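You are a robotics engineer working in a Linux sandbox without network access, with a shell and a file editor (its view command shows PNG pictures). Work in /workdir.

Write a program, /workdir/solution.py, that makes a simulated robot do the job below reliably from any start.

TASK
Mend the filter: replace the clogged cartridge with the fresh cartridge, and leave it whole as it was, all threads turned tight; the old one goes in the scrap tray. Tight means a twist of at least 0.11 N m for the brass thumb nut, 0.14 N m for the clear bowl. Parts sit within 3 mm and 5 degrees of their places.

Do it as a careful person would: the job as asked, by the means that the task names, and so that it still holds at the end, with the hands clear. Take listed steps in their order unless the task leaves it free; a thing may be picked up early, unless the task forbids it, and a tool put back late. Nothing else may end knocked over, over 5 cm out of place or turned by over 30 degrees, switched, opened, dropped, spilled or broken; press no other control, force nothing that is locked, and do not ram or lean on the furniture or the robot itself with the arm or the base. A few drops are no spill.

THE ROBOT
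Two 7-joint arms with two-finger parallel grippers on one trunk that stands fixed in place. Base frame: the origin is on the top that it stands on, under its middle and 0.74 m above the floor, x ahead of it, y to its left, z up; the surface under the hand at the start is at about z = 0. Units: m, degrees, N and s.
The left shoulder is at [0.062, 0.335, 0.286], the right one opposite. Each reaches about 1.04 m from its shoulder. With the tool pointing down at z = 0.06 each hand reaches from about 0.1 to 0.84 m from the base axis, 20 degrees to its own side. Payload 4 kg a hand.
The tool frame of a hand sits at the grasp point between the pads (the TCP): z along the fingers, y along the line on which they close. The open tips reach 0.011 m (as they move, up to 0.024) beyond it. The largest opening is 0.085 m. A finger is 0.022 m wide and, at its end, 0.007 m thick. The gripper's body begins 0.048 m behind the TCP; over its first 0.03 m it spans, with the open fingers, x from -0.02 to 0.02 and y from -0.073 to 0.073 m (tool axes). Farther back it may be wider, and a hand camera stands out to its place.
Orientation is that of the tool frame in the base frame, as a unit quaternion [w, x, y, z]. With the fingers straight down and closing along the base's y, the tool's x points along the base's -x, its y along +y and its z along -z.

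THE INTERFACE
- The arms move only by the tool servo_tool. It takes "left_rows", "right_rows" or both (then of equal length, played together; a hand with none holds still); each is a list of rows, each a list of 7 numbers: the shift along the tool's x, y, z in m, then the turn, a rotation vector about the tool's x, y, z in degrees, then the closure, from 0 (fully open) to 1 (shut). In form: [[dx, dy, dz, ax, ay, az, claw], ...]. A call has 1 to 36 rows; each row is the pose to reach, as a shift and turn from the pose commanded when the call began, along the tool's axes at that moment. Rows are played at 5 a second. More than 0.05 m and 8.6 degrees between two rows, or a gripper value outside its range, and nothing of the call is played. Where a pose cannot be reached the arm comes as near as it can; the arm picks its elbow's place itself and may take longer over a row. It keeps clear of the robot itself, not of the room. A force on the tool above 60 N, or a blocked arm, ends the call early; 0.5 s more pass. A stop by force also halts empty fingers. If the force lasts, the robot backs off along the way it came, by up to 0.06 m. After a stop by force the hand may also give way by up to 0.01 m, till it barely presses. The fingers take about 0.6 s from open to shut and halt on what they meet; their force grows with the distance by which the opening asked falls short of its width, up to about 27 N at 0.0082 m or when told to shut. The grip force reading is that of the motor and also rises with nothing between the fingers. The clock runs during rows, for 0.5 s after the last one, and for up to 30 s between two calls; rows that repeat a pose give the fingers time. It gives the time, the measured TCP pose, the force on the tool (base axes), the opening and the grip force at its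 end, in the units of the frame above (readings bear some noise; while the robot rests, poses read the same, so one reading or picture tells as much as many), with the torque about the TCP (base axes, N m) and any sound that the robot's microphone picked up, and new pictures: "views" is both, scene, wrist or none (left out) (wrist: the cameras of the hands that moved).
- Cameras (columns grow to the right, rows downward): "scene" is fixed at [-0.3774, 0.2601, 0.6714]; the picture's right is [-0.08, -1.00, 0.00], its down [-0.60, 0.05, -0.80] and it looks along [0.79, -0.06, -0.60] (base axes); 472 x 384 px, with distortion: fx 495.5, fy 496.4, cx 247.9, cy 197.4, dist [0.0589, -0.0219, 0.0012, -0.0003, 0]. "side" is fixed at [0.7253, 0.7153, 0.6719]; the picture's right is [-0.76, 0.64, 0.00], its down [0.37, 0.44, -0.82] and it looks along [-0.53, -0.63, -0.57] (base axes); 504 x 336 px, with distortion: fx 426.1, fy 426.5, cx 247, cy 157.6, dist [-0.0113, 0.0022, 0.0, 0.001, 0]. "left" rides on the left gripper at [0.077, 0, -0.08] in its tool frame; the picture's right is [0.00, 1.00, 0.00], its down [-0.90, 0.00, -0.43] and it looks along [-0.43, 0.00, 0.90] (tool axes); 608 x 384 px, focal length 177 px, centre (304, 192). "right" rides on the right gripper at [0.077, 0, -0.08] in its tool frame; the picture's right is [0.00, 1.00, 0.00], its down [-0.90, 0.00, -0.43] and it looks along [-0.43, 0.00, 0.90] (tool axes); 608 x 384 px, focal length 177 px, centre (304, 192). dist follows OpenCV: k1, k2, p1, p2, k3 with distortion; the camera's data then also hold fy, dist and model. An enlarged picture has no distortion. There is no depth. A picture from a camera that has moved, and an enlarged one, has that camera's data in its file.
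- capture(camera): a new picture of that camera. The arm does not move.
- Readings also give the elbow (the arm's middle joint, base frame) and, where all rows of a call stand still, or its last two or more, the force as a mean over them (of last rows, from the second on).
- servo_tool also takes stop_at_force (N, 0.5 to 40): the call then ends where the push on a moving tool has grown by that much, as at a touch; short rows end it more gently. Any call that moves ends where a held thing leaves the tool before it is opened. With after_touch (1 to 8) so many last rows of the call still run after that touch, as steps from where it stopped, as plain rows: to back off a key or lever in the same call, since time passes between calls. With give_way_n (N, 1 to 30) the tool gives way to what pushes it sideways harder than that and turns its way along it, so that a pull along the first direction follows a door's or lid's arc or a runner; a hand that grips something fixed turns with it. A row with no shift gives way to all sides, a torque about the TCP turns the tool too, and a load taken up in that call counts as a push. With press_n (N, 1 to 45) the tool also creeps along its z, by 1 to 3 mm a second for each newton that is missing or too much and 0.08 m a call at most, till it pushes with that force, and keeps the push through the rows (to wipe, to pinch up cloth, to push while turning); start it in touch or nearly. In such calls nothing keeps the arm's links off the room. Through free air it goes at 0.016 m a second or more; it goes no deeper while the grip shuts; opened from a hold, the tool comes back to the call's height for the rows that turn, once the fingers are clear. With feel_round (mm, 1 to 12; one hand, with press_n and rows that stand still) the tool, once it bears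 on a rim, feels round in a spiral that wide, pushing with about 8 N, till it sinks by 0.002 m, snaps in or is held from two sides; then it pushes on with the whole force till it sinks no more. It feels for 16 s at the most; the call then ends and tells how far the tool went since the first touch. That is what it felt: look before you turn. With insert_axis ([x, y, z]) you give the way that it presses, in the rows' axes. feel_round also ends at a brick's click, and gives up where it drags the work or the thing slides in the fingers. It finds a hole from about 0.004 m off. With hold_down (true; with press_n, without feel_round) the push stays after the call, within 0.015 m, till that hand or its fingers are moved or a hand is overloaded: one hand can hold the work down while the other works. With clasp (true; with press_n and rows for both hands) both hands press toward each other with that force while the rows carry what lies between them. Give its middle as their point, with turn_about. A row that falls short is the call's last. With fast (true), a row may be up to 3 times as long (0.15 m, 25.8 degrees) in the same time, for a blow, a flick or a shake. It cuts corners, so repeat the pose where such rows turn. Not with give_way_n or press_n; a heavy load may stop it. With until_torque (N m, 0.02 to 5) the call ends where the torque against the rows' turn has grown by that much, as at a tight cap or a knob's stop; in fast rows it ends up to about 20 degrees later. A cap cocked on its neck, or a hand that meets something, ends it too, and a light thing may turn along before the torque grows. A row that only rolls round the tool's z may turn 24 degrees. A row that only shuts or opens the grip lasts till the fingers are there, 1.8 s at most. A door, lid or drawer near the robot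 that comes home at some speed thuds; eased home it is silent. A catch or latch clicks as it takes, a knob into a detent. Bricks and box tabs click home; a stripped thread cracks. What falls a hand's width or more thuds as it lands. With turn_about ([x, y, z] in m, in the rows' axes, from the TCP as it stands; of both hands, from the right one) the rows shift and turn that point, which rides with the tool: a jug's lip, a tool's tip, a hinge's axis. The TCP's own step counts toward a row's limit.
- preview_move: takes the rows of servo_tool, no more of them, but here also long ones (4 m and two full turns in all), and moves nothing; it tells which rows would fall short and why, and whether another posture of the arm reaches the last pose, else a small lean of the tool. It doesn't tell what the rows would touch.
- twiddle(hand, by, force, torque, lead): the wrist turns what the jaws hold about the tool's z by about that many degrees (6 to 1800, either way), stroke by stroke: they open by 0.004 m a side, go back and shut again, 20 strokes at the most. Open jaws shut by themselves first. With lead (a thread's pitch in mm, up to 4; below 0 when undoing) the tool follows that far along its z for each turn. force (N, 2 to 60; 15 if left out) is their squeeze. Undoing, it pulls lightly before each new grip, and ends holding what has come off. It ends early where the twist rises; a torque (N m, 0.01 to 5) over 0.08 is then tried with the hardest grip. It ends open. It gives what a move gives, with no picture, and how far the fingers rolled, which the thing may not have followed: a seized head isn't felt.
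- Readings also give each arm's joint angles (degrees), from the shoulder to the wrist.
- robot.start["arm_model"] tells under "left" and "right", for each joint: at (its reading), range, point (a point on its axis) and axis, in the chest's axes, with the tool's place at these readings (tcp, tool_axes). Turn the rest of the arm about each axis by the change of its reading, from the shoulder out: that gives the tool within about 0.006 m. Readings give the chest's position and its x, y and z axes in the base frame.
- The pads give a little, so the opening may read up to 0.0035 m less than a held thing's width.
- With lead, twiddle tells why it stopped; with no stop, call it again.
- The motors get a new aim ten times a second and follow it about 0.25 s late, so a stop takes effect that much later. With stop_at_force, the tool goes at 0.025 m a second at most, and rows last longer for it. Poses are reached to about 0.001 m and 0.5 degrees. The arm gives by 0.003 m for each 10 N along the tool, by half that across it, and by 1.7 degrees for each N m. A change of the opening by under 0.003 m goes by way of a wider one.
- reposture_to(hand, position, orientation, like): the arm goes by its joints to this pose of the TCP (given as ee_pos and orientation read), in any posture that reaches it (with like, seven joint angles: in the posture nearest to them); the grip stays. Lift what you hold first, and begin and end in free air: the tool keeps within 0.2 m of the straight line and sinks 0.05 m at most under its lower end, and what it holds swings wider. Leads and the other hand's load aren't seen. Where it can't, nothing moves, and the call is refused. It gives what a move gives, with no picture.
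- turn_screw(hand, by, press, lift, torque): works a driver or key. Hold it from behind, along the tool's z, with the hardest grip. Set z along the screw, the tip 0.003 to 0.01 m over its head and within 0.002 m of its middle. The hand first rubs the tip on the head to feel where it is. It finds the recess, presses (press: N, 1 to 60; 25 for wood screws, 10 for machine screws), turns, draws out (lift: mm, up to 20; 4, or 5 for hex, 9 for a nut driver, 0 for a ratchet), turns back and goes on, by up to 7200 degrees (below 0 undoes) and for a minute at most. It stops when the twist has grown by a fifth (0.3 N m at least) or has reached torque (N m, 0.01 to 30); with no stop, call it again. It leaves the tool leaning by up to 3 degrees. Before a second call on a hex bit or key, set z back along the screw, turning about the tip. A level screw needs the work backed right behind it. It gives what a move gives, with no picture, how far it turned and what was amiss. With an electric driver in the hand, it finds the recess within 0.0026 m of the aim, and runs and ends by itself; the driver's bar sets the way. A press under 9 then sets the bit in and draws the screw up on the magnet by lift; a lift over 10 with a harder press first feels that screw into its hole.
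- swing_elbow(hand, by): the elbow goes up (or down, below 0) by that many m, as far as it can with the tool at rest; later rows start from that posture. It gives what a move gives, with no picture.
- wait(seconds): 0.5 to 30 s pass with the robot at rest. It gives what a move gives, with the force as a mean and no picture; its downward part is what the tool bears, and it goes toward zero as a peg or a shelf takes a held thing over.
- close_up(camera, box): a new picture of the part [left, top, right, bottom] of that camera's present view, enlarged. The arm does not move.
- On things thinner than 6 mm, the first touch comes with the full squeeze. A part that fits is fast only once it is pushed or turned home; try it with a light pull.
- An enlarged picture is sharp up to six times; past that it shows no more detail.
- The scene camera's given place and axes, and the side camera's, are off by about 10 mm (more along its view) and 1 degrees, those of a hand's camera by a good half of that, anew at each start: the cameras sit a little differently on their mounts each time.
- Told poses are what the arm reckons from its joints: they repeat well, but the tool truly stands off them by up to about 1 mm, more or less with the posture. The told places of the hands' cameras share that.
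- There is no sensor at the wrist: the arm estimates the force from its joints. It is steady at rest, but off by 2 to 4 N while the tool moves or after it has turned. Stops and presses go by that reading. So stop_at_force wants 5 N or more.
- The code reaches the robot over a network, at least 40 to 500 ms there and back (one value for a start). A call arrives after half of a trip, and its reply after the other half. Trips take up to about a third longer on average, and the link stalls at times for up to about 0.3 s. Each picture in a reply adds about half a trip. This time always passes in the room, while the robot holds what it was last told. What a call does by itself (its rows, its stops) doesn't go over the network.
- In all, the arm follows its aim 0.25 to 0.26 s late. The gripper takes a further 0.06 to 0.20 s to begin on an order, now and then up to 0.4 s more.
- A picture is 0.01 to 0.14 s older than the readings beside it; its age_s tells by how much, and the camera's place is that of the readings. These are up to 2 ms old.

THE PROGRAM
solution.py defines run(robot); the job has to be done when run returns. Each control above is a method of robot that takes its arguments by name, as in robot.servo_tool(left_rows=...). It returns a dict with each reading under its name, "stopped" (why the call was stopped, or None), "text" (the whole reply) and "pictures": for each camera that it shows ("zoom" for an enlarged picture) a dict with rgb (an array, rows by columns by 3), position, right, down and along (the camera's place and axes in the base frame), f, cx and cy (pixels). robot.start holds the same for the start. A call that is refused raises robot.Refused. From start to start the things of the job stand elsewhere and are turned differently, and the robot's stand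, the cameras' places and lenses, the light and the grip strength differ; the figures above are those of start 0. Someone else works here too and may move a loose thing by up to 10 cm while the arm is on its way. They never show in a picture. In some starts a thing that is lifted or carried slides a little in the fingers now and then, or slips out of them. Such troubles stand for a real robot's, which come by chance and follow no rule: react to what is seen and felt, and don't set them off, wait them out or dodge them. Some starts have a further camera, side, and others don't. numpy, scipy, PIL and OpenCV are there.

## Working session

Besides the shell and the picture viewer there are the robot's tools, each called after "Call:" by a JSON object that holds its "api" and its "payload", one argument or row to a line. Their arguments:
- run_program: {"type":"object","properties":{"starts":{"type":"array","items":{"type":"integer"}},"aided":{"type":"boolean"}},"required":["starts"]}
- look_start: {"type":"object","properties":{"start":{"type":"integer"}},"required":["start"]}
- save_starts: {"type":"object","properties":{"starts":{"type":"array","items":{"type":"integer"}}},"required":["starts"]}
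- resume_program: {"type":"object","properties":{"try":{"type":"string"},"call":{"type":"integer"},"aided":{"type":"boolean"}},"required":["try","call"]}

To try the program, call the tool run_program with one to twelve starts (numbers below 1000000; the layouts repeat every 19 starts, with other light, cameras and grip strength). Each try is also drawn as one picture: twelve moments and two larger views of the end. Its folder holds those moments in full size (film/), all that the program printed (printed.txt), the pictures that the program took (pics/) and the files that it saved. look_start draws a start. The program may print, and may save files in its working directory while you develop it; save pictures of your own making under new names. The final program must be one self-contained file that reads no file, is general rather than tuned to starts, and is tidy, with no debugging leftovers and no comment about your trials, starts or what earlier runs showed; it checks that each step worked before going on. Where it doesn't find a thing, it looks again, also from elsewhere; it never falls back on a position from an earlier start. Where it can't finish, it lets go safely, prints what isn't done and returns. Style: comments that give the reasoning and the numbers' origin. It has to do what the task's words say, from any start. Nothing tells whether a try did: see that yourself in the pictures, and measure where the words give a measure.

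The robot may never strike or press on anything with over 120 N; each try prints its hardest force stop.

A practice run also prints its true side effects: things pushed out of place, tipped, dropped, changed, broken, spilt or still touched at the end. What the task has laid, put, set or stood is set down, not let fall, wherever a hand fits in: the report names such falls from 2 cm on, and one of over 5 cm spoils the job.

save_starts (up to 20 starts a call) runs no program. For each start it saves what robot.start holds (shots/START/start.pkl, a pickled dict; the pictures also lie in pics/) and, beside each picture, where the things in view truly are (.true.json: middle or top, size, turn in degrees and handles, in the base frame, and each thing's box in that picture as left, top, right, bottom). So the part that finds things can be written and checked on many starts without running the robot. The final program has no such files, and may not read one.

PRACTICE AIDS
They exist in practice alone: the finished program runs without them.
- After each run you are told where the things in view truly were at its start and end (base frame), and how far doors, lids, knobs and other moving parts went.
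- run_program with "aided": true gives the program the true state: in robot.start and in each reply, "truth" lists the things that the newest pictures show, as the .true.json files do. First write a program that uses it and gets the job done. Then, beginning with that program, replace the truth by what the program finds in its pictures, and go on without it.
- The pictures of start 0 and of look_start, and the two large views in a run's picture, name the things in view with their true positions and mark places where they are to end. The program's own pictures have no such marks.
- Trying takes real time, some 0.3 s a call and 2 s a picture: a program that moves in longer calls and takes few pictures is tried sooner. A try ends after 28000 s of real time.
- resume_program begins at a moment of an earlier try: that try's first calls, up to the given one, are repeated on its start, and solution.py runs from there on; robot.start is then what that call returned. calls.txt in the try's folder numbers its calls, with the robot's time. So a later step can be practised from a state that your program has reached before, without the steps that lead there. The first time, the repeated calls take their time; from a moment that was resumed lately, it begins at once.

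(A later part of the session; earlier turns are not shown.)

```bash
cd /workdir; cat src/a_head.py src/b_vision.py
```

```text
"""Mend the filter: swap the clogged cartridge for the fresh one and close it up tight.

One arm does the work and sees with its hand camera; the other is moved out of the way.
The order follows from how the filter is built: bowl off, nut off, old cartridge into
the tray, fresh cartridge on the stud, nut on, bowl on.

Every part is round, so one method finds them all, standing, lying or in the fingers: the
outline of a few coloured drums is matched to the pictures. A height map of the bench tells
where there is room for the hand and for parts that are put aside. Each step checks its
result by sight or touch; after a mishap the part is looked for, stood up if it lies, and
the step is done again.

Units are m, degrees and N. Sizes of the parts are those of this kind of filter, measured
in enlarged pictures and by touch; where things stand is always taken from the pictures.
"""
from dataclasses import dataclass
from functools import cached_property
from typing import NamedTuple

import cv2
import numpy as np
from scipy import ndimage
from scipy.optimize import least_squares
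from scipy.spatial.transform import Rotation


class Mishap(Exception):
    """A step went wrong in a way that another attempt may put right."""


class Stuck(Exception):
    """The job cannot be taken any further."""


# ------------------------------------------------------------------ geometry

UP = np.array([0.0, 0.0, 1.0])
FLAT = np.array([1.0, 1.0, 0.0])


def wrap(angle):
    return (angle + 180.0) % 360.0 - 180.0


def level(angle):
    """The horizontal unit vector (or vectors) of that bearing."""
    angle = np.radians(angle)
    return np.stack([np.cos(angle), np.sin(angle), np.zeros_like(angle)], axis=-1)


def bearing(vector):
    return np.degrees(np.arctan2(vector[..., 1], vector[..., 0]))


def length(vector):
    return np.linalg.norm(vector, axis=-1)


def dot(first, second):
    return np.sum(first * second, axis=-1)


def ramp(x, low, high):
    """0 at low, 1 at high, straight in between."""
    return np.clip((x - low) / (high - low), 0, 1)


def combinations(*ranges):
    """Every combination of the values in the ranges, as one flat array for each range."""
    return [grid.ravel() for grid in np.meshgrid(*ranges, indexing="ij")]


# ----------------------------------------------------------------- the parts

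class Pose(NamedTuple):
    """Where a round part is: its middle, and its axis from foot to top."""
    middle: np.ndarray
    axis: np.ndarray


class Drum(NamedTuple):
    """A piece of a part as it looks. low and high run along the axis from the part's middle;
    where they are equal it is an end face, which counts only while it faces up."""
    colour: str
    radius: float
    low: float
    high: float
    weight: float


@dataclass(frozen=True)
class Part:
    name: str
    width: float         # across the place where it is gripped
    height: float
    seat: float          # height of its foot over the table when it is home
    pinch: float         # the point to grip, along the axis from the middle
    ahead: float         # how far beyond the TCP that point is held
    drums: tuple         # weighted so that a good match scores about 0.6
    lead: float = 0.0    # advance of its thread in one turn
    turns: float = 0.0   # from tight to free
    torque: float = 0.0  # N m to tighten it with
    reversible: bool = False

    @property
    def loose_seat(self):
        """Height of its foot when it rests on the filter with no thread engaged."""
        return self.seat + self.lead * self.turns

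    def depth(self, axis):
        """How far its lowest point lies under its middle."""
        upright = np.minimum(np.abs(axis[..., 2]), 1.0)
        return (self.height * upright + self.width * np.sqrt(1 - upright ** 2)) / 2

    def standing(self, foot):
        return Pose(foot + UP * self.height / 2, UP)

    def at_rest(self, pose):
        """A match is good to about 2 mm and 8 degrees. A part that is seen within that of standing
        or lying on the table does stand or lie there."""
        middle, axis = pose
        for resting in (UP, -UP, level(bearing(axis))):
            if axis @ resting > np.cos(np.radians(8)):
                axis = resting
        if middle[2] < self.depth(axis) + 0.002:
            middle = middle * FLAT + UP * self.depth(axis)
        return Pose(middle, axis)


def cartridge(name, pleats):
    """Pleated paper between two like blue caps, 3 mm thick. Held by its upper half, which
    keeps the fingertips above the filter's neck."""
    return Part(name, width=0.034, height=0.052, seat=0.046, pinch=0.012, ahead=0.012, reversible=True,
                drums=(Drum("blue", 0.0166, 0.023, 0.026, 0.4), Drum("blue", 0.0166, -0.026, -0.023, 0.4),
                       Drum("pale", 0.0169, -0.026, 0.026, 0.3), Drum(pleats, 0.0163, -0.023, 0.023, 0.3)))


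FRESH = cartridge("fresh cartridge", "grey")
CLOGGED = cartridge("clogged cartridge", "brown")
# Both torques are about twice what the task asks, so that a weak grip or a coarse torque
# reading still leaves them tight, and no more than where each thread comes to its hard stop.
# The nut is a knurled disc 12 mm thick on a 4 mm collar, which has to point down.
NUT = Part("brass thumb nut", width=0.026, height=0.016, seat=0.098, pinch=0.002, ahead=0.016,
           lead=0.001, turns=6, torque=0.2,
           drums=(Drum("yellow", 0.0128, -0.004, 0.008, 0.6), Drum("yellow", 0.007, -0.008, -0.004, 0.2),
                  Drum("gold", 0.0128, 0.008, 0.008, 0.3), Drum("gold", 0.0128, -0.004, -0.004, 0.3),
                  Drum("dark", 0.0033, 0.008, 0.008, 0.1), Drum("dark", 0.0033, -0.008, -0.008, 0.1)))
# The bowl's glass is only a haze. The black ring round its mouth shows best at its upper edge,
# since its wall mirrors the table.
BOWL = Part("clear bowl", width=0.053, height=0.081, seat=0.046, pinch=0.0095, ahead=0.012,
            lead=0.003, turns=2, torque=0.3,
            drums=(Drum("grey", 0.028, -0.0255, -0.024, 0.5), Drum("grey", 0.028, -0.0405, -0.024, 0.4),
                   Drum("dark", 0.028, -0.0405, -0.024, 0.5), Drum("haze", 0.0265, -0.0405, 0.035, 0.7)))

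HEAD_TOP, HEAD_REACH = 0.046, 0.065  # the filter's black head, and the corners of its plate
NECK_TOP, NECK_RADIUS = 0.060, 0.024
STUD_TOP = 0.110
TRAY_HALF, TRAY_RIM, TRAY_FLOOR, TRAY_WALL = np.array([0.075, 0.055]), 0.040, 0.004, 0.008


# -------------------------------------------------------------------- seeing

# Parts score 0.35 to 0.8. Other things reach about 0.25 somewhere, and 0.1 at a given place.
SEEN, STILL_THERE = 0.3, 0.2


def chroma(rgb):
    """How green and how warm each pixel is. Ratios of the channels hardly change with shade."""
    red, green, blue = np.log(cv2.GaussianBlur(np.float32(rgb), (0, 0), 0.7) + 4).transpose(2, 0, 1)
    return green - (red + blue) / 2, red - blue


def sample(image, pixels, outside=0.0):
    """The image at a two-dimensional array of (column, row) places."""
    return cv2.remap(image, np.float32(pixels), None, cv2.INTER_LINEAR,
                     borderMode=cv2.BORDER_CONSTANT, borderValue=outside)


class Camera:
    """The working hand's camera, with what is learnt about it during the job."""

    def __init__(self, arm):
        self.arm = arm
        self.mount = np.zeros(6)  # its shift and turn (radians) from the told place, in its own axes
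        self.table = None         # the chroma of the green table, which carries the colour cast
        self.first = View(arm.robot.start["pictures"][arm.hand], self), arm.place, arm.axes

    def picture(self):
        return View(self.arm.robot.capture(camera=self.arm.hand)["pictures"][self.arm.hand], self)

    def close_up(self, point, radius):
        """An enlarged picture of what lies within radius of the point."""
        # The camera rides on the tool, so the first picture's geometry serves for aiming.
        view, place, axes = self.first
        point = place + axes @ self.arm.axes.T @ (point - self.arm.place)
        size = np.array(view.rgb.shape[1::-1])
        half = np.clip(radius * view.scale(point), size[1] / 12, size[1] / 2)  # sharp up to six times
        middle = np.clip(view.project(point), half, size - half)
        box = [int(edge) for edge in (*(middle - half), *(middle + half))]
        return View(self.arm.robot.close_up(camera=self.arm.hand, box=box)["pictures"]["zoom"], self)

    def learn_table(self, views):
        green, warm = np.concatenate([chroma(view.rgb) for view in views], axis=1)
        table = green > np.percentile(green, 95) - 0.06  # the one large green thing in view
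        self.table = np.median(green[table]), np.median(warm[table])

    def calibrate(self, views, nut):
        """Learn the mount from views of the nut from all round; returns the nut's middle.

        An error of the mount turns with the hand while the nut stays, which tells them apart.
        The nut is seen to about 0.4 mm; the mount is said to be off by some 5 mm and 0.7 degrees.
        """
        for leeway in (0.008, 0.002):
            fits = [fit(NUT, [view], Pose(nut, UP), (leeway, leeway, 0)) for view in views]
            sights = [(view, view.project(pose.middle)) for view, (score, pose) in zip(views, fits) if score > SEEN]

            def misfit(unknowns):
                self.mount = unknowns[:6]
                middle = np.array([*unknowns[6:], nut[2]])
                errors = [(view.project(middle) - pixel) / view.scale(middle) / 0.0004 for view, pixel in sights]
                return np.hstack([unknowns[:3] / 0.005, unknowns[3:6] / np.radians(0.7), *errors])

            best = least_squares(misfit, [*self.mount, *nut[:2]], x_scale=0.005, loss="soft_l1").x
            agreeing = np.sum(length(misfit(best)[6:].reshape(-1, 2)) < 3)
            nut = np.array([*best[6:], nut[2]])
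        if agreeing < 0.7 * len(views):
            self.mount = np.zeros(6)
            raise Mishap("the views of the nut do not agree")
        return nut


class View:
    """A picture and the place it was taken from."""

    def __init__(self, picture, camera):
        self.picture, self.camera = picture, camera
        self.rgb = np.asarray(picture["rgb"])
        self.told_axes = np.array([picture[name] for name in ("right", "down", "along")]).T

    @property
    def eye(self):
        return self.picture["position"] + self.told_axes @ self.camera.mount[:3]

    @property
    def axes(self):
        return self.told_axes @ Rotation.from_rotvec(self.camera.mount[3:]).as_matrix()

    def project(self, points):
        local = (points - self.eye) @ self.axes
        centre = self.picture["cx"], self.picture["cy"]
        return self.picture["f"] * local[..., :2] / np.maximum(local[..., 2:], 0.01) + centre

    def scale(self, point):
        """Pixels to the metre at that point."""
        return self.picture["f"] / max((point - self.eye) @ self.axes[:, 2], 0.05)

    @cached_property
    def colours(self):
        """For each colour, a map from 0 to 1 of how much each pixel has it.

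        Against the table, brass and the tray are warmer by 0.5 or more, the caps colder by 0.4
        or more, and grey things lack its green. "gold" is brass that faces up: the nut's side
        mirrors the table and looks olive. Brass under the lamp is bleached, so glare counts too.
        """
        green, warm = chroma(self.rgb)
        green, warm = green - self.camera.table[0], warm - self.camera.table[1]
        yellow = np.maximum(ramp(warm, 0.1, 0.4), self.rgb[..., :2].min(axis=2) > 235)
        gold = yellow * np.maximum(ramp(warm / 2 - green, 0.2, 0.45), ramp(self.rgb[..., 0], 170.0, 220.0))
        blue = ramp(-warm, 0.08, 0.38)
        pale = ramp(-green, 0, self.camera.table[0])
        maps = {"yellow": yellow, "gold": gold, "blue": blue, "pale": np.maximum(pale, blue),
                "brown": pale * yellow, "grey": pale * (1 - yellow) * (1 - blue),
                "thing": np.maximum.reduce([pale, yellow, blue]), "haze": ramp(-green - np.minimum(warm, 0), 0.01, 0.09),
                "dark": -0.7 * np.log(self.rgb.max(axis=2) + 8.0)}  # a step of 1 is four times darker
        return {name: np.float32(image) for name, image in maps.items()}

    def shows(self, colour, points, outside=0.0):
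        """That colour's map at a two-dimensional array of points in the room."""
        return sample(self.colours[colour], self.project(points), outside)


def outline(view, drum, middles, axes):
    """The drum's silhouette for many poses of its part: two arcs and two straight sides."""
    half = (drum.high - drum.low) / 2
    middles = middles + axes * (drum.high + drum.low) / 2
    sight = view.eye - middles
    rise = np.sum(sight * axes, axis=1, keepdims=True)
    toward = sight - rise * axes + 1e-9
    distance = length(toward)[:, None]
    toward /= distance
    limb = np.arccos(np.minimum(drum.radius / distance, 1.0))  # the wall shows this far round each way
    arc, side = np.arange(14) / 14, np.arange(5) / 5
    # An end whose face shows is bounded by its far arc, the other end by its near arc.
    angles = np.hstack([limb + 2 * arc * (np.pi * (rise > half) - limb), np.tile(-limb, len(side)),
                        -limb - 2 * arc * (np.pi * (rise < -half) - limb), np.tile(limb, len(side))])[..., None]
    heights = half * np.hstack([np.ones_like(arc), 1 - 2 * side, -np.ones_like(arc), 2 * side - 1])[:, None]
    spokes = np.cos(angles) * toward[:, None] + np.sin(angles) * np.cross(axes, toward)[:, None]
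    return view.project(middles[:, None] + heights * axes[:, None] + drum.radius * spokes)


def matcher(part, views, near, grain):
    """A function that scores poses near a point: how much more of each drum's colour lies just
    inside its outline than just outside. grain is how far to each side it looks, in m."""
    layers = []
    for view in views:
        step = max(grain * view.scale(near), 0.8)
        maps = {colour: cv2.GaussianBlur(view.colours[colour], (0, 0), step / 2)
                for colour in {drum.colour for drum in part.drums}}
        layers += [(view, drum, maps[drum.colour], step) for drum in part.drums]

    def match(middles, axes):
        middles, axes = np.atleast_2d(middles, axes)
        total = np.zeros(len(middles))
        for view, drum, image, step in layers:
            corners = outline(view, drum, middles, axes)
            sides = np.roll(corners, -1, axis=1) - corners
            sizes = length(sides) + 1e-9
            points = corners + sides / 2
            out = sides[..., ::-1] * [step, -step] / sizes[..., None]
            out *= np.sign(np.sum(out * (points - points.mean(axis=1, keepdims=True)), axis=2, keepdims=True))
            contrast = np.nan_to_num(sample(image, points - out, np.nan) - sample(image, points + out, np.nan))
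            share = drum.high > drum.low or ramp(np.sign(drum.high) * axes[:, 2], 0.8, 0.95)
            total += share * drum.weight * np.average(np.clip(contrast, -1, 1), axis=1, weights=sizes)
        return total / len(views)

    return match


def fit(part, views, guess, shift, turn=(0, 0, 0), frame=np.eye(3), grains=(0.004, 0.0015, 0.0007)):
    """The best (score, pose) near a guess that may be off by about shift and turn along and
    about the frame's axes. Poses are drawn round the best so far, from coarse grain to fine."""
    random = np.random.default_rng(0)
    leeway = np.array([*shift, *np.radians(turn)])
    mean, spread = np.zeros(6), np.eye(6)

    def poses(steps):
        steps = steps * leeway
        turns = Rotation.from_rotvec(steps[..., 3:] @ frame.T)
        return Pose(guess.middle + steps[..., :3] @ frame.T, turns.as_matrix() @ guess.axis)

    for grain in grains:
        match = matcher(part, views, guess.middle, grain)
        for _ in range(4):
            steps = random.multivariate_normal(mean, spread, 160) * (leeway > 0)
            # The slight pull toward the guess settles what the pictures leave open.
            best = steps[np.argsort(0.002 * np.sum(steps ** 2, axis=1) - match(*poses(steps)))[:16]]
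            spread = 0.8 * (best - mean).T @ (best - mean) / len(best) + 0.2 * spread
            mean = best.mean(axis=0)
    return float(match(*poses(mean))[0]), poses(mean)


RESTING_AXES = np.vstack([UP, -UP, level(np.arange(0, 360, 30))])


def guesses(part, views, floors, count, axes=RESTING_AXES):
    """The best few (score, pose), well apart, for a part that rests on one of the floor points."""
    if not len(floors):
        return []
    floor, axis = combinations(np.arange(len(floors)), np.arange(len(axes)))
    axes = axes[axis]
    middles = floors[floor] + np.outer(part.depth(axes), UP)
    match = matcher(part, views, np.median(middles, axis=0), 0.005)
    scores = np.hstack([match(middles[i:i + 2000], axes[i:i + 2000]) for i in range(0, len(axes), 2000)])
    found = []
    while len(found) < count and scores.max() > 0:
        best = scores.argmax()
        found.append((scores[best], Pose(middles[best], axes[best])))
        scores[length(middles - middles[best]) < part.width] = 0
    return found



def locate(part, views, guess):
    """The best (score, pose) for a part that rests near a guess, whichever way round."""
    steps = np.linspace(-1, 1, 17) * max(part.height * 0.8, 0.015)
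    floors = guess.middle - UP * part.depth(guess.axis) + np.column_stack(combinations(steps, steps, [0, 0.01]))
    starts = [start for axes in np.split(RESTING_AXES, [1, 2, 5, 8, 11])  # either end up, and lying four ways
              for _, start in guesses(part, views, floors, 1, axes)]
    fits = [fit(part, views, start, (0.003, 0.003, 0.003), (tilt, tilt, 12))  # flat, or propped on something
            for start in starts for tilt in (1, 12)]
    # Taken for the right way up, an upside-down nut would have its collar in the table.
    fits = [(score, pose) for score, pose in fits if pose.middle[2] > part.depth(pose.axis) - 0.0035]
    score, (middle, axis) = max(fits, key=lambda found: found[0], default=(0, guess))
    return score, part.at_rest(Pose(middle, -axis if part.reversible and axis[2] < 0 else axis))
```

```bash
cd /workdir; cat src/c_bench.py
```

```text
# ----------------------------------------------------------------- the bench

CELL = 0.005
CORNER = np.array([-0.3, -0.7, 0.0])  # the map covers all that the arms can reach of the table
GRID = CORNER + CELL * np.moveaxis(np.mgrid[:230, :280, :1], 0, -1)[:, :, 0]
TALLEST = 0.27  # the leaflet; only walls and the robot itself are taller
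LEVELS = np.arange(0, TALLEST + 0.04, CELL)


def hull(cells):
    cells = np.uint8(cells)
    return cv2.fillConvexPoly(cells, cv2.convexHull(cv2.findNonZero(cells)), 1) > 0


class Tray(NamedTuple):
    middle: np.ndarray
    yaw: float

    def inset(self, points):
        """How far inside the tray's outer edge the points lie, seen from above."""
        local = (points - self.middle) @ level(np.array([self.yaw, self.yaw + 90])).T
        return np.min(TRAY_HALF - np.abs(local), axis=-1)


def find_nut(views):
    """Where the nut stands on the filter, roughly: the place on which most views agree. Each is
    searched on its own, since they may differ by 30 mm till the camera is calibrated."""
    seats, sights = GRID + UP * NUT.seat, []
    for view in views:
        yellow = view.shows("yellow", seats + UP * NUT.height) > 0.5
        sights += guesses(NUT, [view], seats[yellow], 4, UP[None])
    if not sights:
        raise Mishap("nothing of brass is to be seen")
    scores, places = np.array([score for score, _ in sights]), np.array([pose.middle for _, pose in sights])
    support = (length(places - places[:, None]) < 0.03) * scores ** 3  # one good match outweighs several poor ones
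    return np.average(places, axis=0, weights=support[support.sum(axis=1).argmax()])


def find_tray(views):
    """The rectangle of the tray's size that looks yellow from its floor up to its rim, or None."""
    yellow = np.mean([view.shows("yellow", GRID + UP * TRAY_RIM) * view.shows("yellow", GRID + UP * 0.01)
                      for view in views], axis=0)
    patch = GRID[:51, :51] - GRID[25, 25]
    best, tray = 0.4, None  # the fingers and their load may hide half of it
    for yaw in range(0, 180, 5):
        # Blur spreads the yellow by about 4 mm, so the pattern's edge is soft and lies that far out.
        inset = Tray(np.zeros(3), yaw).inset(patch) + 0.004
        pattern = np.clip(inset / 0.015, -1, 1) * (inset > -0.02)
        scores = cv2.filter2D(yellow, -1, pattern / pattern[pattern > 0].sum())
        if scores.max() > best:
            best, tray = scores.max(), Tray(GRID.reshape(-1, 3)[scores.argmax()], yaw)
    return tray


class Bench:
    """What is known to stand on the table."""

    def __init__(self):
        self.filter = None    # the foot of its axis
        self.tray = None
        self.parts = {}       # the pose of each part that is neither held nor lost
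        self.bad_spots = []   # places that proved not to be bare
        self.sightings = np.zeros((len(LEVELS), *GRID.shape[:2]), np.uint8)

    def carve(self, view):
        """Wherever bare table is seen, the whole line of sight to it is empty."""
        bare = cv2.erode(np.float32(view.colours["thing"] < 0.35), np.ones((2, 2)))
        for count, z in zip(self.sightings, LEVELS):
            count += sample(bare, view.project(GRID + UP * z)) > 0.9

    def carved_heights(self):
        # Two sightings, since pale things may mirror the green in one view. A gap under 35 mm
        # (seven levels) does not count as room: the table also shows beneath the hoses.
        empty = ndimage.minimum_filter1d(self.sightings >= 2, 7, axis=0, origin=-3)
        empty[LEVELS >= TALLEST] = True
        return np.float32(LEVELS[empty.argmax(axis=0)])

    @cached_property
    def table(self):
        """The cells that are on the table: all within the outline of its bare top."""
        patches, _ = ndimage.label(ndimage.binary_opening(self.carved_heights() == 0, iterations=4))
        return hull(patches == np.bincount(patches[patches > 0]).argmax())

    @cached_property
    def walls(self):
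        """A wall may stand at any edge of the table but the front one, which is nearest the robot."""
        edge = GRID[~self.table][length(GRID[~self.table]).argmin()]
        front = np.rint(0.2 * edge[:2] / max(length(edge), CELL) / CELL)
        return ~hull(self.table | ndimage.shift(ndimage.binary_erosion(self.table, iterations=12), front, order=0))

    @cached_property
    def height_limit(self):
        """Carving overrates whatever hides the table behind it; this bounds it near the filter.
        The leaflet leans away from the filter, rising 1.4 for each 1 of its depth."""
        taken = np.float32(self.carved_heights() > 0)
        spokes, distance = GRID - self.filter, length(GRID - self.filter)
        hidden = np.mean([sample(taken, (self.filter + share * spokes - CORNER)[..., 1::-1] / CELL)
                          for share in np.linspace(0, 1, 60)], axis=0)
        return np.select([distance < HEAD_REACH, distance < 0.3], [HEAD_TOP, 1.4 * hidden * distance], TALLEST)

    def footprint(self, part, margin):
        middle, axis = self.parts[part]
        lean = length(axis * FLAT)
        along, across = np.abs((GRID - middle) @ level(bearing(axis) + np.array([0, 90])).T).transpose(2, 0, 1)
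        beyond = np.maximum(along - lean * part.height / 2, 0)
        radius = part.width / 2
        return np.hypot(beyond / (radius * abs(axis[2]) + margin), across / (radius + margin)) < 1

    def heights(self, without=None):
        """The height of what stands on each cell, leaving out the part that the hand is after."""
        heights = np.minimum(self.carved_heights(), self.height_limit)
        if without in self.parts:
            heights[self.footprint(without, 0.008) & (heights > 0.03)] = 0  # hoses are lower, and stay
        inset, from_axis = self.tray.inset(GRID), length(GRID - self.filter)
        heights[inset > -0.012] = 0
        known = [(inset > -CELL, np.where(inset > TRAY_WALL + CELL, 0, TRAY_RIM)),
                 (from_axis < NECK_RADIUS, NECK_TOP), (from_axis < CELL, STUD_TOP),
                 (length(GRID - [0.01, 0, 0]) < 0.05, 0.11),                             # the robot's post
                 (length(np.abs(GRID - [0.06, 0, 0]) - [0, 0.33, 0]) < 0.06, TALLEST),  # the arms' bases
                 (self.walls, np.inf)]
        known += [(length(GRID - spot) < 0.03, HEAD_TOP) for spot in self.bad_spots]
        known += [(self.footprint(part, 0.002), pose.middle[2] + part.depth(pose.axis))
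                  for part, pose in self.parts.items() if part is not without]
        for cells, height in known:
            heights = np.maximum(heights, np.where(cells, height, 0))
        return heights

    def room(self, without=None):
        """A function that gives, for points, the level distance to the nearest thing as high."""
        heights = self.heights(without)
        distances = np.array([cv2.distanceTransform(np.uint8(heights <= z + CELL / 2), cv2.DIST_L2, 5)
                              - cv2.distanceTransform(np.uint8(heights > z + CELL / 2), cv2.DIST_L2, 5)
                              for z in LEVELS])

        def distance(points):
            cells = np.clip(np.rint((points - CORNER) / CELL).astype(int), 0, np.roll(distances.shape, -1) - 1)
            return CELL * (distances[cells[..., 2], cells[..., 0], cells[..., 1]] - 0.5)

        return distance

    def is_on_filter(self, part):
        pose = self.parts.get(part)
        return pose is not None and length(pose.middle * FLAT - self.filter) < 0.003 and pose.axis[2] > 0.99

    def floors(self, views):
        """Points on which a stray part may rest: wherever the views show something on the
        table, and at any height on the filter."""
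        taken = np.mean([view.shows("thing", GRID + UP * 0.012, 0.4) for view in views], axis=0) > 0.45
        on_table = ndimage.binary_dilation(taken) & self.table & (self.heights() < 0.1)
        on_table &= np.abs(self.tray.inset(GRID) - CELL) > 0.015  # the tray's corners look like brass
        on_filter = GRID[length(GRID - self.filter) < 0.035][::2]
        return np.vstack([GRID[on_table][::2], *(on_filter + UP * z for z in (HEAD_TOP, NECK_TOP, NUT.loose_seat))])
```

```bash
cd /workdir; cat src/d_arm.py
```

```text
# ------------------------------------------------------------------- the arm

WIDEST = 0.085
UPPER_ARM, FOREARM = 0.421, 0.314  # by the arm model
HAND = 0.31                  # from the wrist's centre to the TCP, likewise
REACH = 0.255, 0.715         # of that centre from the shoulder, a little inside the elbow's range
MOST_ROLL = 135              # of the last joint's 175; the rest is for when the elbow swings
STIFFNESS = 2200             # N/m along the fingers, with the give of the pads
PITCHES = -30, 60            # leaning farther, the camera or the gripper's body meets the table
ALOFT = 0.34                 # at this height the fingers pass over all that is on the table
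GUARD = 10                   # N: well above the 4 N by which the force reading wanders


class Stance(NamedTuple):
    """A pose of the tool (or an array of them) in which the fingers close along a level line.
    heading is the bearing of the camera's side; pitch swings the fingertips toward that side."""
    place: np.ndarray
    heading: float
    pitch: float = 0.0

    @property
    def axes(self):
        angles = np.stack(np.broadcast_arrays(self.heading, 180.0, self.pitch), axis=-1)
        return Rotation.from_euler("ZXY", angles, degrees=True).as_matrix()

    @property
    def wrist(self):
        return self.backed(HAND).place

    def moved(self, shift):
        return self._replace(place=self.place + shift)

    def backed(self, distance):
        return self.moved(-distance * self.axes[..., 2])

    def select(self, index):
        return Stance(*(field[index] for field in self))

    def then(self, *stances):
        return Stance(*(np.concatenate([field, more]) for field, *more in zip(self, *stances)))


def tip_reach(opening):
    """How far the fingertips reach past the TCP: 24 mm shut, 11 mm open, on an arc between."""
    return 0.024 - 0.013 * (opening / WIDEST) ** 2


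def tip_depth(opening, pitch):
    """How far under the TCP the lowest corner of a fingertip is; a finger is 22 mm wide."""
    return tip_reach(opening) * np.cos(np.radians(pitch)) + 0.011 * np.abs(np.sin(np.radians(pitch)))


def hand_balls(opening):
    """The hand and wrist as balls: x, y, z in the tool frame, and radius."""
    pad, tip = opening / 2, tip_reach(opening)
    half = [(x, pad + 0.003, tip - 0.004, 0.004) for x in (-0.007, 0, 0.007)]               # fingertip
    half += [(x, pad + 0.007, z, 0.007) for x in (-0.005, 0.005) for z in (0.004, -0.008)]  # finger
    half += [(0, pad + 0.015, -0.035, 0.018), (0, 0.05, -0.068, 0.022)]                     # its links
    half += [(0.055, 0.025, -0.165, 0.025)]                                                 # wrist's housing
    middle = [(0, 0, -0.07, 0.022), (0.083, 0, -0.095, 0.028)]                              # palm, camera
    middle += [(0, 0, z, 0.047) for z in np.linspace(-0.125, -HAND, 5)]
    return np.vstack([half, np.array(half) * [1, -1, 1, 1], middle])


def load_balls(part, hold):
    """A held part as small balls round its two ends and its waist."""
    radius = 0.006
    across = np.cross(hold.axis, [0, 1, 0])
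    spokes = np.vstack([np.zeros(3), level(np.arange(0, 360, 45))[:, :2] @ [across, [0, 1, 0]]])
    return np.array([[*(hold.middle + end * (part.height / 2 - radius) * hold.axis
                        + (part.width / 2 - radius) * spoke), radius] for end in (-1, 0, 1) for spoke in spokes])


def clearance(room, stance, balls):
    """The least level gap between the balls and anything as high as their undersides."""
    centres = stance.place[..., None, :] + balls[:, :3] @ np.swapaxes(stance.axes, -1, -2)
    return np.min(room(centres - np.outer(balls[:, 3], UP)) - balls[:, 3], axis=-1)


class Arm:
    def __init__(self, robot, hand):
        self.robot, self.hand, self.reply = robot, hand, robot.start
        self.side = 1 if hand == "left" else -1
        self.shoulder = np.array([0.06, 0.33 * self.side, 0.286])
        self.claw = 0.0
        self.laden = False

    def reading(self, name):
        return np.array(self.reply[f"{self.hand}_{name}"])

    @property
    def place(self):
        return self.reading("ee_pos")

    @property
    def axes(self):
        return Rotation.from_quat(np.roll(self.reading("orientation"), -1)).as_matrix()

    @property
    def stance(self):
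        _, closing, fingers = self.axes.T
        heading = bearing(closing) + 90
        return Stance(self.place, heading, np.degrees(np.arctan2(fingers @ level(heading), -fingers[2])))

    def azimuth(self, place):
        return bearing(place - self.shoulder)

    def roll(self, stance):
        """The last joint is in the middle of its range when the camera faces away from the shoulder."""
        return wrap(stance.heading - self.azimuth(stance.wrist))

    def rolled(self, place, roll, pitch=0.0):
        return Stance(place, self.azimuth(place) + roll, pitch)

    def elbow(self, stance, swing=0.0):
        """Where the elbow is when it has swung that far from its highest place."""
        line = stance.wrist - self.shoulder
        span = length(line)[..., None]
        along = (UPPER_ARM ** 2 - FOREARM ** 2 + span ** 2) / (2 * span)
        side = level(bearing(line) + 90)
        out = np.cos(np.radians(swing)) * np.cross(line / span, side) + np.sin(np.radians(swing)) * side
        return self.shoulder + along * line / span + np.sqrt(np.maximum(UPPER_ARM ** 2 - along ** 2, 0)) * out

    def reaches(self, stance):
        """Whether the stance suits the usual posture: the elbow ahead of the shoulder and the
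        wrist bent down. Past either, the arm flips into postures that leave it no room to turn."""
        line, elbow = stance.wrist - self.shoulder, self.elbow(stance)
        underside = np.cross(level(bearing(line) + 90), stance.wrist - elbow) / FOREARM
        return ((length(line * FLAT) > REACH[0]) & (length(line) < REACH[1])
                & (dot(elbow - self.shoulder, level(bearing(line))) > 0.01) & (dot(underside, stance.axes[..., 2]) > 0.15)
                & (np.abs(self.roll(stance)) < MOST_ROLL + 10))

    def sweep(self, goal):
        """Stances from here to the goal with the wrist on a curve round the shoulder, which
        avoids both the zone next to the shoulder and the ends of the last joint's range."""
        here = self.stance
        roll, joint = self.roll(here), -self.side * self.reading("joint angles")[6]
        if abs(roll) > 150:  # near a half turn only the joint tells which way round the hand is
            roll = joint + wrap(roll - joint)
        ends = [[length((s.wrist - self.shoulder) * FLAT), self.azimuth(s.wrist), s.place[2], r, s.pitch]
                for s, r in ((here, roll), (goal, self.roll(goal)))]
        radius, azimuth, z, roll, even = np.linspace(*ends, 32).T  # with a few more, they fit in one call
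        wrist, heading = self.shoulder * FLAT + radius[:, None] * level(azimuth), azimuth + roll
        # A leaning hand cannot roll past every heading; then it hangs straight in between.
        hanging = np.interp(np.linspace(0, 3, len(z)), range(4), [here.pitch, 0, 0, goal.pitch])
        for pitch in (even, hanging):
            overhang = HAND * np.sin(np.radians(pitch))[:, None] * level(heading)
            path = Stance(wrist + overhang + np.outer(z, UP), heading, pitch)
            if self.reaches(path)[4:-4].all():
                break
        return path

    def spaced(self, path, step):
        """The way from here along a path, cut into even rows of at most step and 8 degrees."""
        points = np.vstack([np.hstack(self.stance), np.column_stack([np.atleast_2d(path.place), *path[1:]])])
        points[:, 3] = np.unwrap(points[:, 3], period=360)
        change = np.diff(points, axis=0)
        effort = np.cumsum([0, *np.maximum(length(change[:, :3]) / step, length(change[:, 3:]) / 8) + 1e-6])
        marks = np.linspace(0, effort[-1], int(effort[-1]) + 2)[1:]
        points = np.column_stack([np.interp(marks, effort, column) for column in points.T])
        return Stance(points[:, :3], points[:, 3], points[:, 4])

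    def rows(self, path):
        """A path as shifts and turns from the present pose, with no jump at a half turn."""
        turns = Rotation.from_matrix(self.axes.T @ path.axes).as_rotvec(degrees=True)
        for before, turn in zip(turns, turns[1:]):
            if length(turn - before) > 180:
                turn *= 1 - 360 / length(turn)
        return np.hstack([(path.place - self.place) @ self.axes, turns])

    def order(self, rows):
        return {f"{self.hand}_rows": [[*map(float, row), self.claw] for row in rows]}

    def can_follow(self, path):
        return "every row is in reach" in self.robot.preview_move(**self.order(self.rows(path)))["text"]

    def servo(self, rows, **options):
        """Play rows of shifts and turns; returns why they were stopped, if they were."""
        self.reply = self.robot.servo_tool(**self.order(rows), **options)
        # The thinnest way to hold any part is the nut's 12 mm disc.
        if self.laden and ("left the tool" in self.reply["text"] or self.reading("opening") < 0.008):
            self.laden = False
            raise Mishap("it slipped out of the fingers")
        return self.reply["stopped"]

    def follow(self, path, step=0.03, **options):
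        """Move along a path, or straight to a stance; returns why it was stopped, if it was."""
        path = self.spaced(path, step)
        for first in range(0, len(path.place), 36):
            leg = path.select(slice(first, first + 36))
            if self.servo(self.rows(leg), **options):
                return self.reply["stopped"]
            if length(self.place - leg.place[-1]) > 0.008 or abs(wrap(self.stance.heading - leg.heading[-1])) > 4:
                raise Mishap("the arm fell short of its aim")
        return None

    def move(self, path, step=0.03, **options):
        """Like follow, where nothing should be in the way."""
        if self.follow(path, step, **options):
            raise Mishap(f"the hand was stopped on its way ({self.reply['stopped']})")

    def creep(self, stance):
        self.move(stance, 0.005, stop_at_force=GUARD)

    def cross(self, path, step=0.03):
        """Move a long way. Left to itself the elbow drifts sideways by up to 3 degrees a row,
        and a wall may be near, so it is set up again every few rows."""
        path = self.spaced(path, step)
        for leg in np.array_split(np.arange(len(path.place)), len(path.place) // 6 + 1):
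            self.raise_elbow()
            self.move(path.select(leg), step)
        self.raise_elbow()

    def raise_elbow(self):
        if length(self.reading("elbow") - self.elbow(self.stance)) > 0.085:  # the swing ends some 0.07 short
            self.reply = self.robot.swing_elbow(hand=self.hand, by=0.3)

    def rise(self, height):
        if height > self.place[2] + 0.005:
            self.move(self.stance.moved(UP * (height - self.place[2])), 0.02)

    def open_to(self, width):
        self.claw = float(np.clip(1 - width / WIDEST, 0, 1))
        self.servo([np.zeros(6)])

    def nudge(self, distance):
        """Shift the aim along the fingers; returns how far the tool followed."""
        before = self.place
        self.servo([[0, 0, distance, 0, 0, 0]])
        return length(self.place - before)

    def press(self, force, **options):
        """Push along the fingers till the tool sinks no more, then take the strain off the arm."""
        for _ in range(4):
            before = self.place
            self.servo(np.zeros((6, 6)), press_n=force, **options)
            if length(self.place - before) < 0.012:  # through free air these rows go 20 mm or more
                break
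        self.nudge(-force / STIFFNESS * 0.7)

    def spin(self, angle, lead=0.0, about=np.zeros(3), **options):
        """Roll about a line along the fingers, clockwise from above, advancing by lead a turn.
        Faster than 11 degrees a row, the last joint lags and the elbow swings out to help."""
        turns = np.outer(np.linspace(0, angle, int(abs(angle) / 11) + 2)[1:], UP)
        shifts = about - Rotation.from_rotvec(turns, degrees=True).as_matrix() @ about + turns * lead / 360
        return self.servo(np.hstack([shifts, turns]), **options)
```

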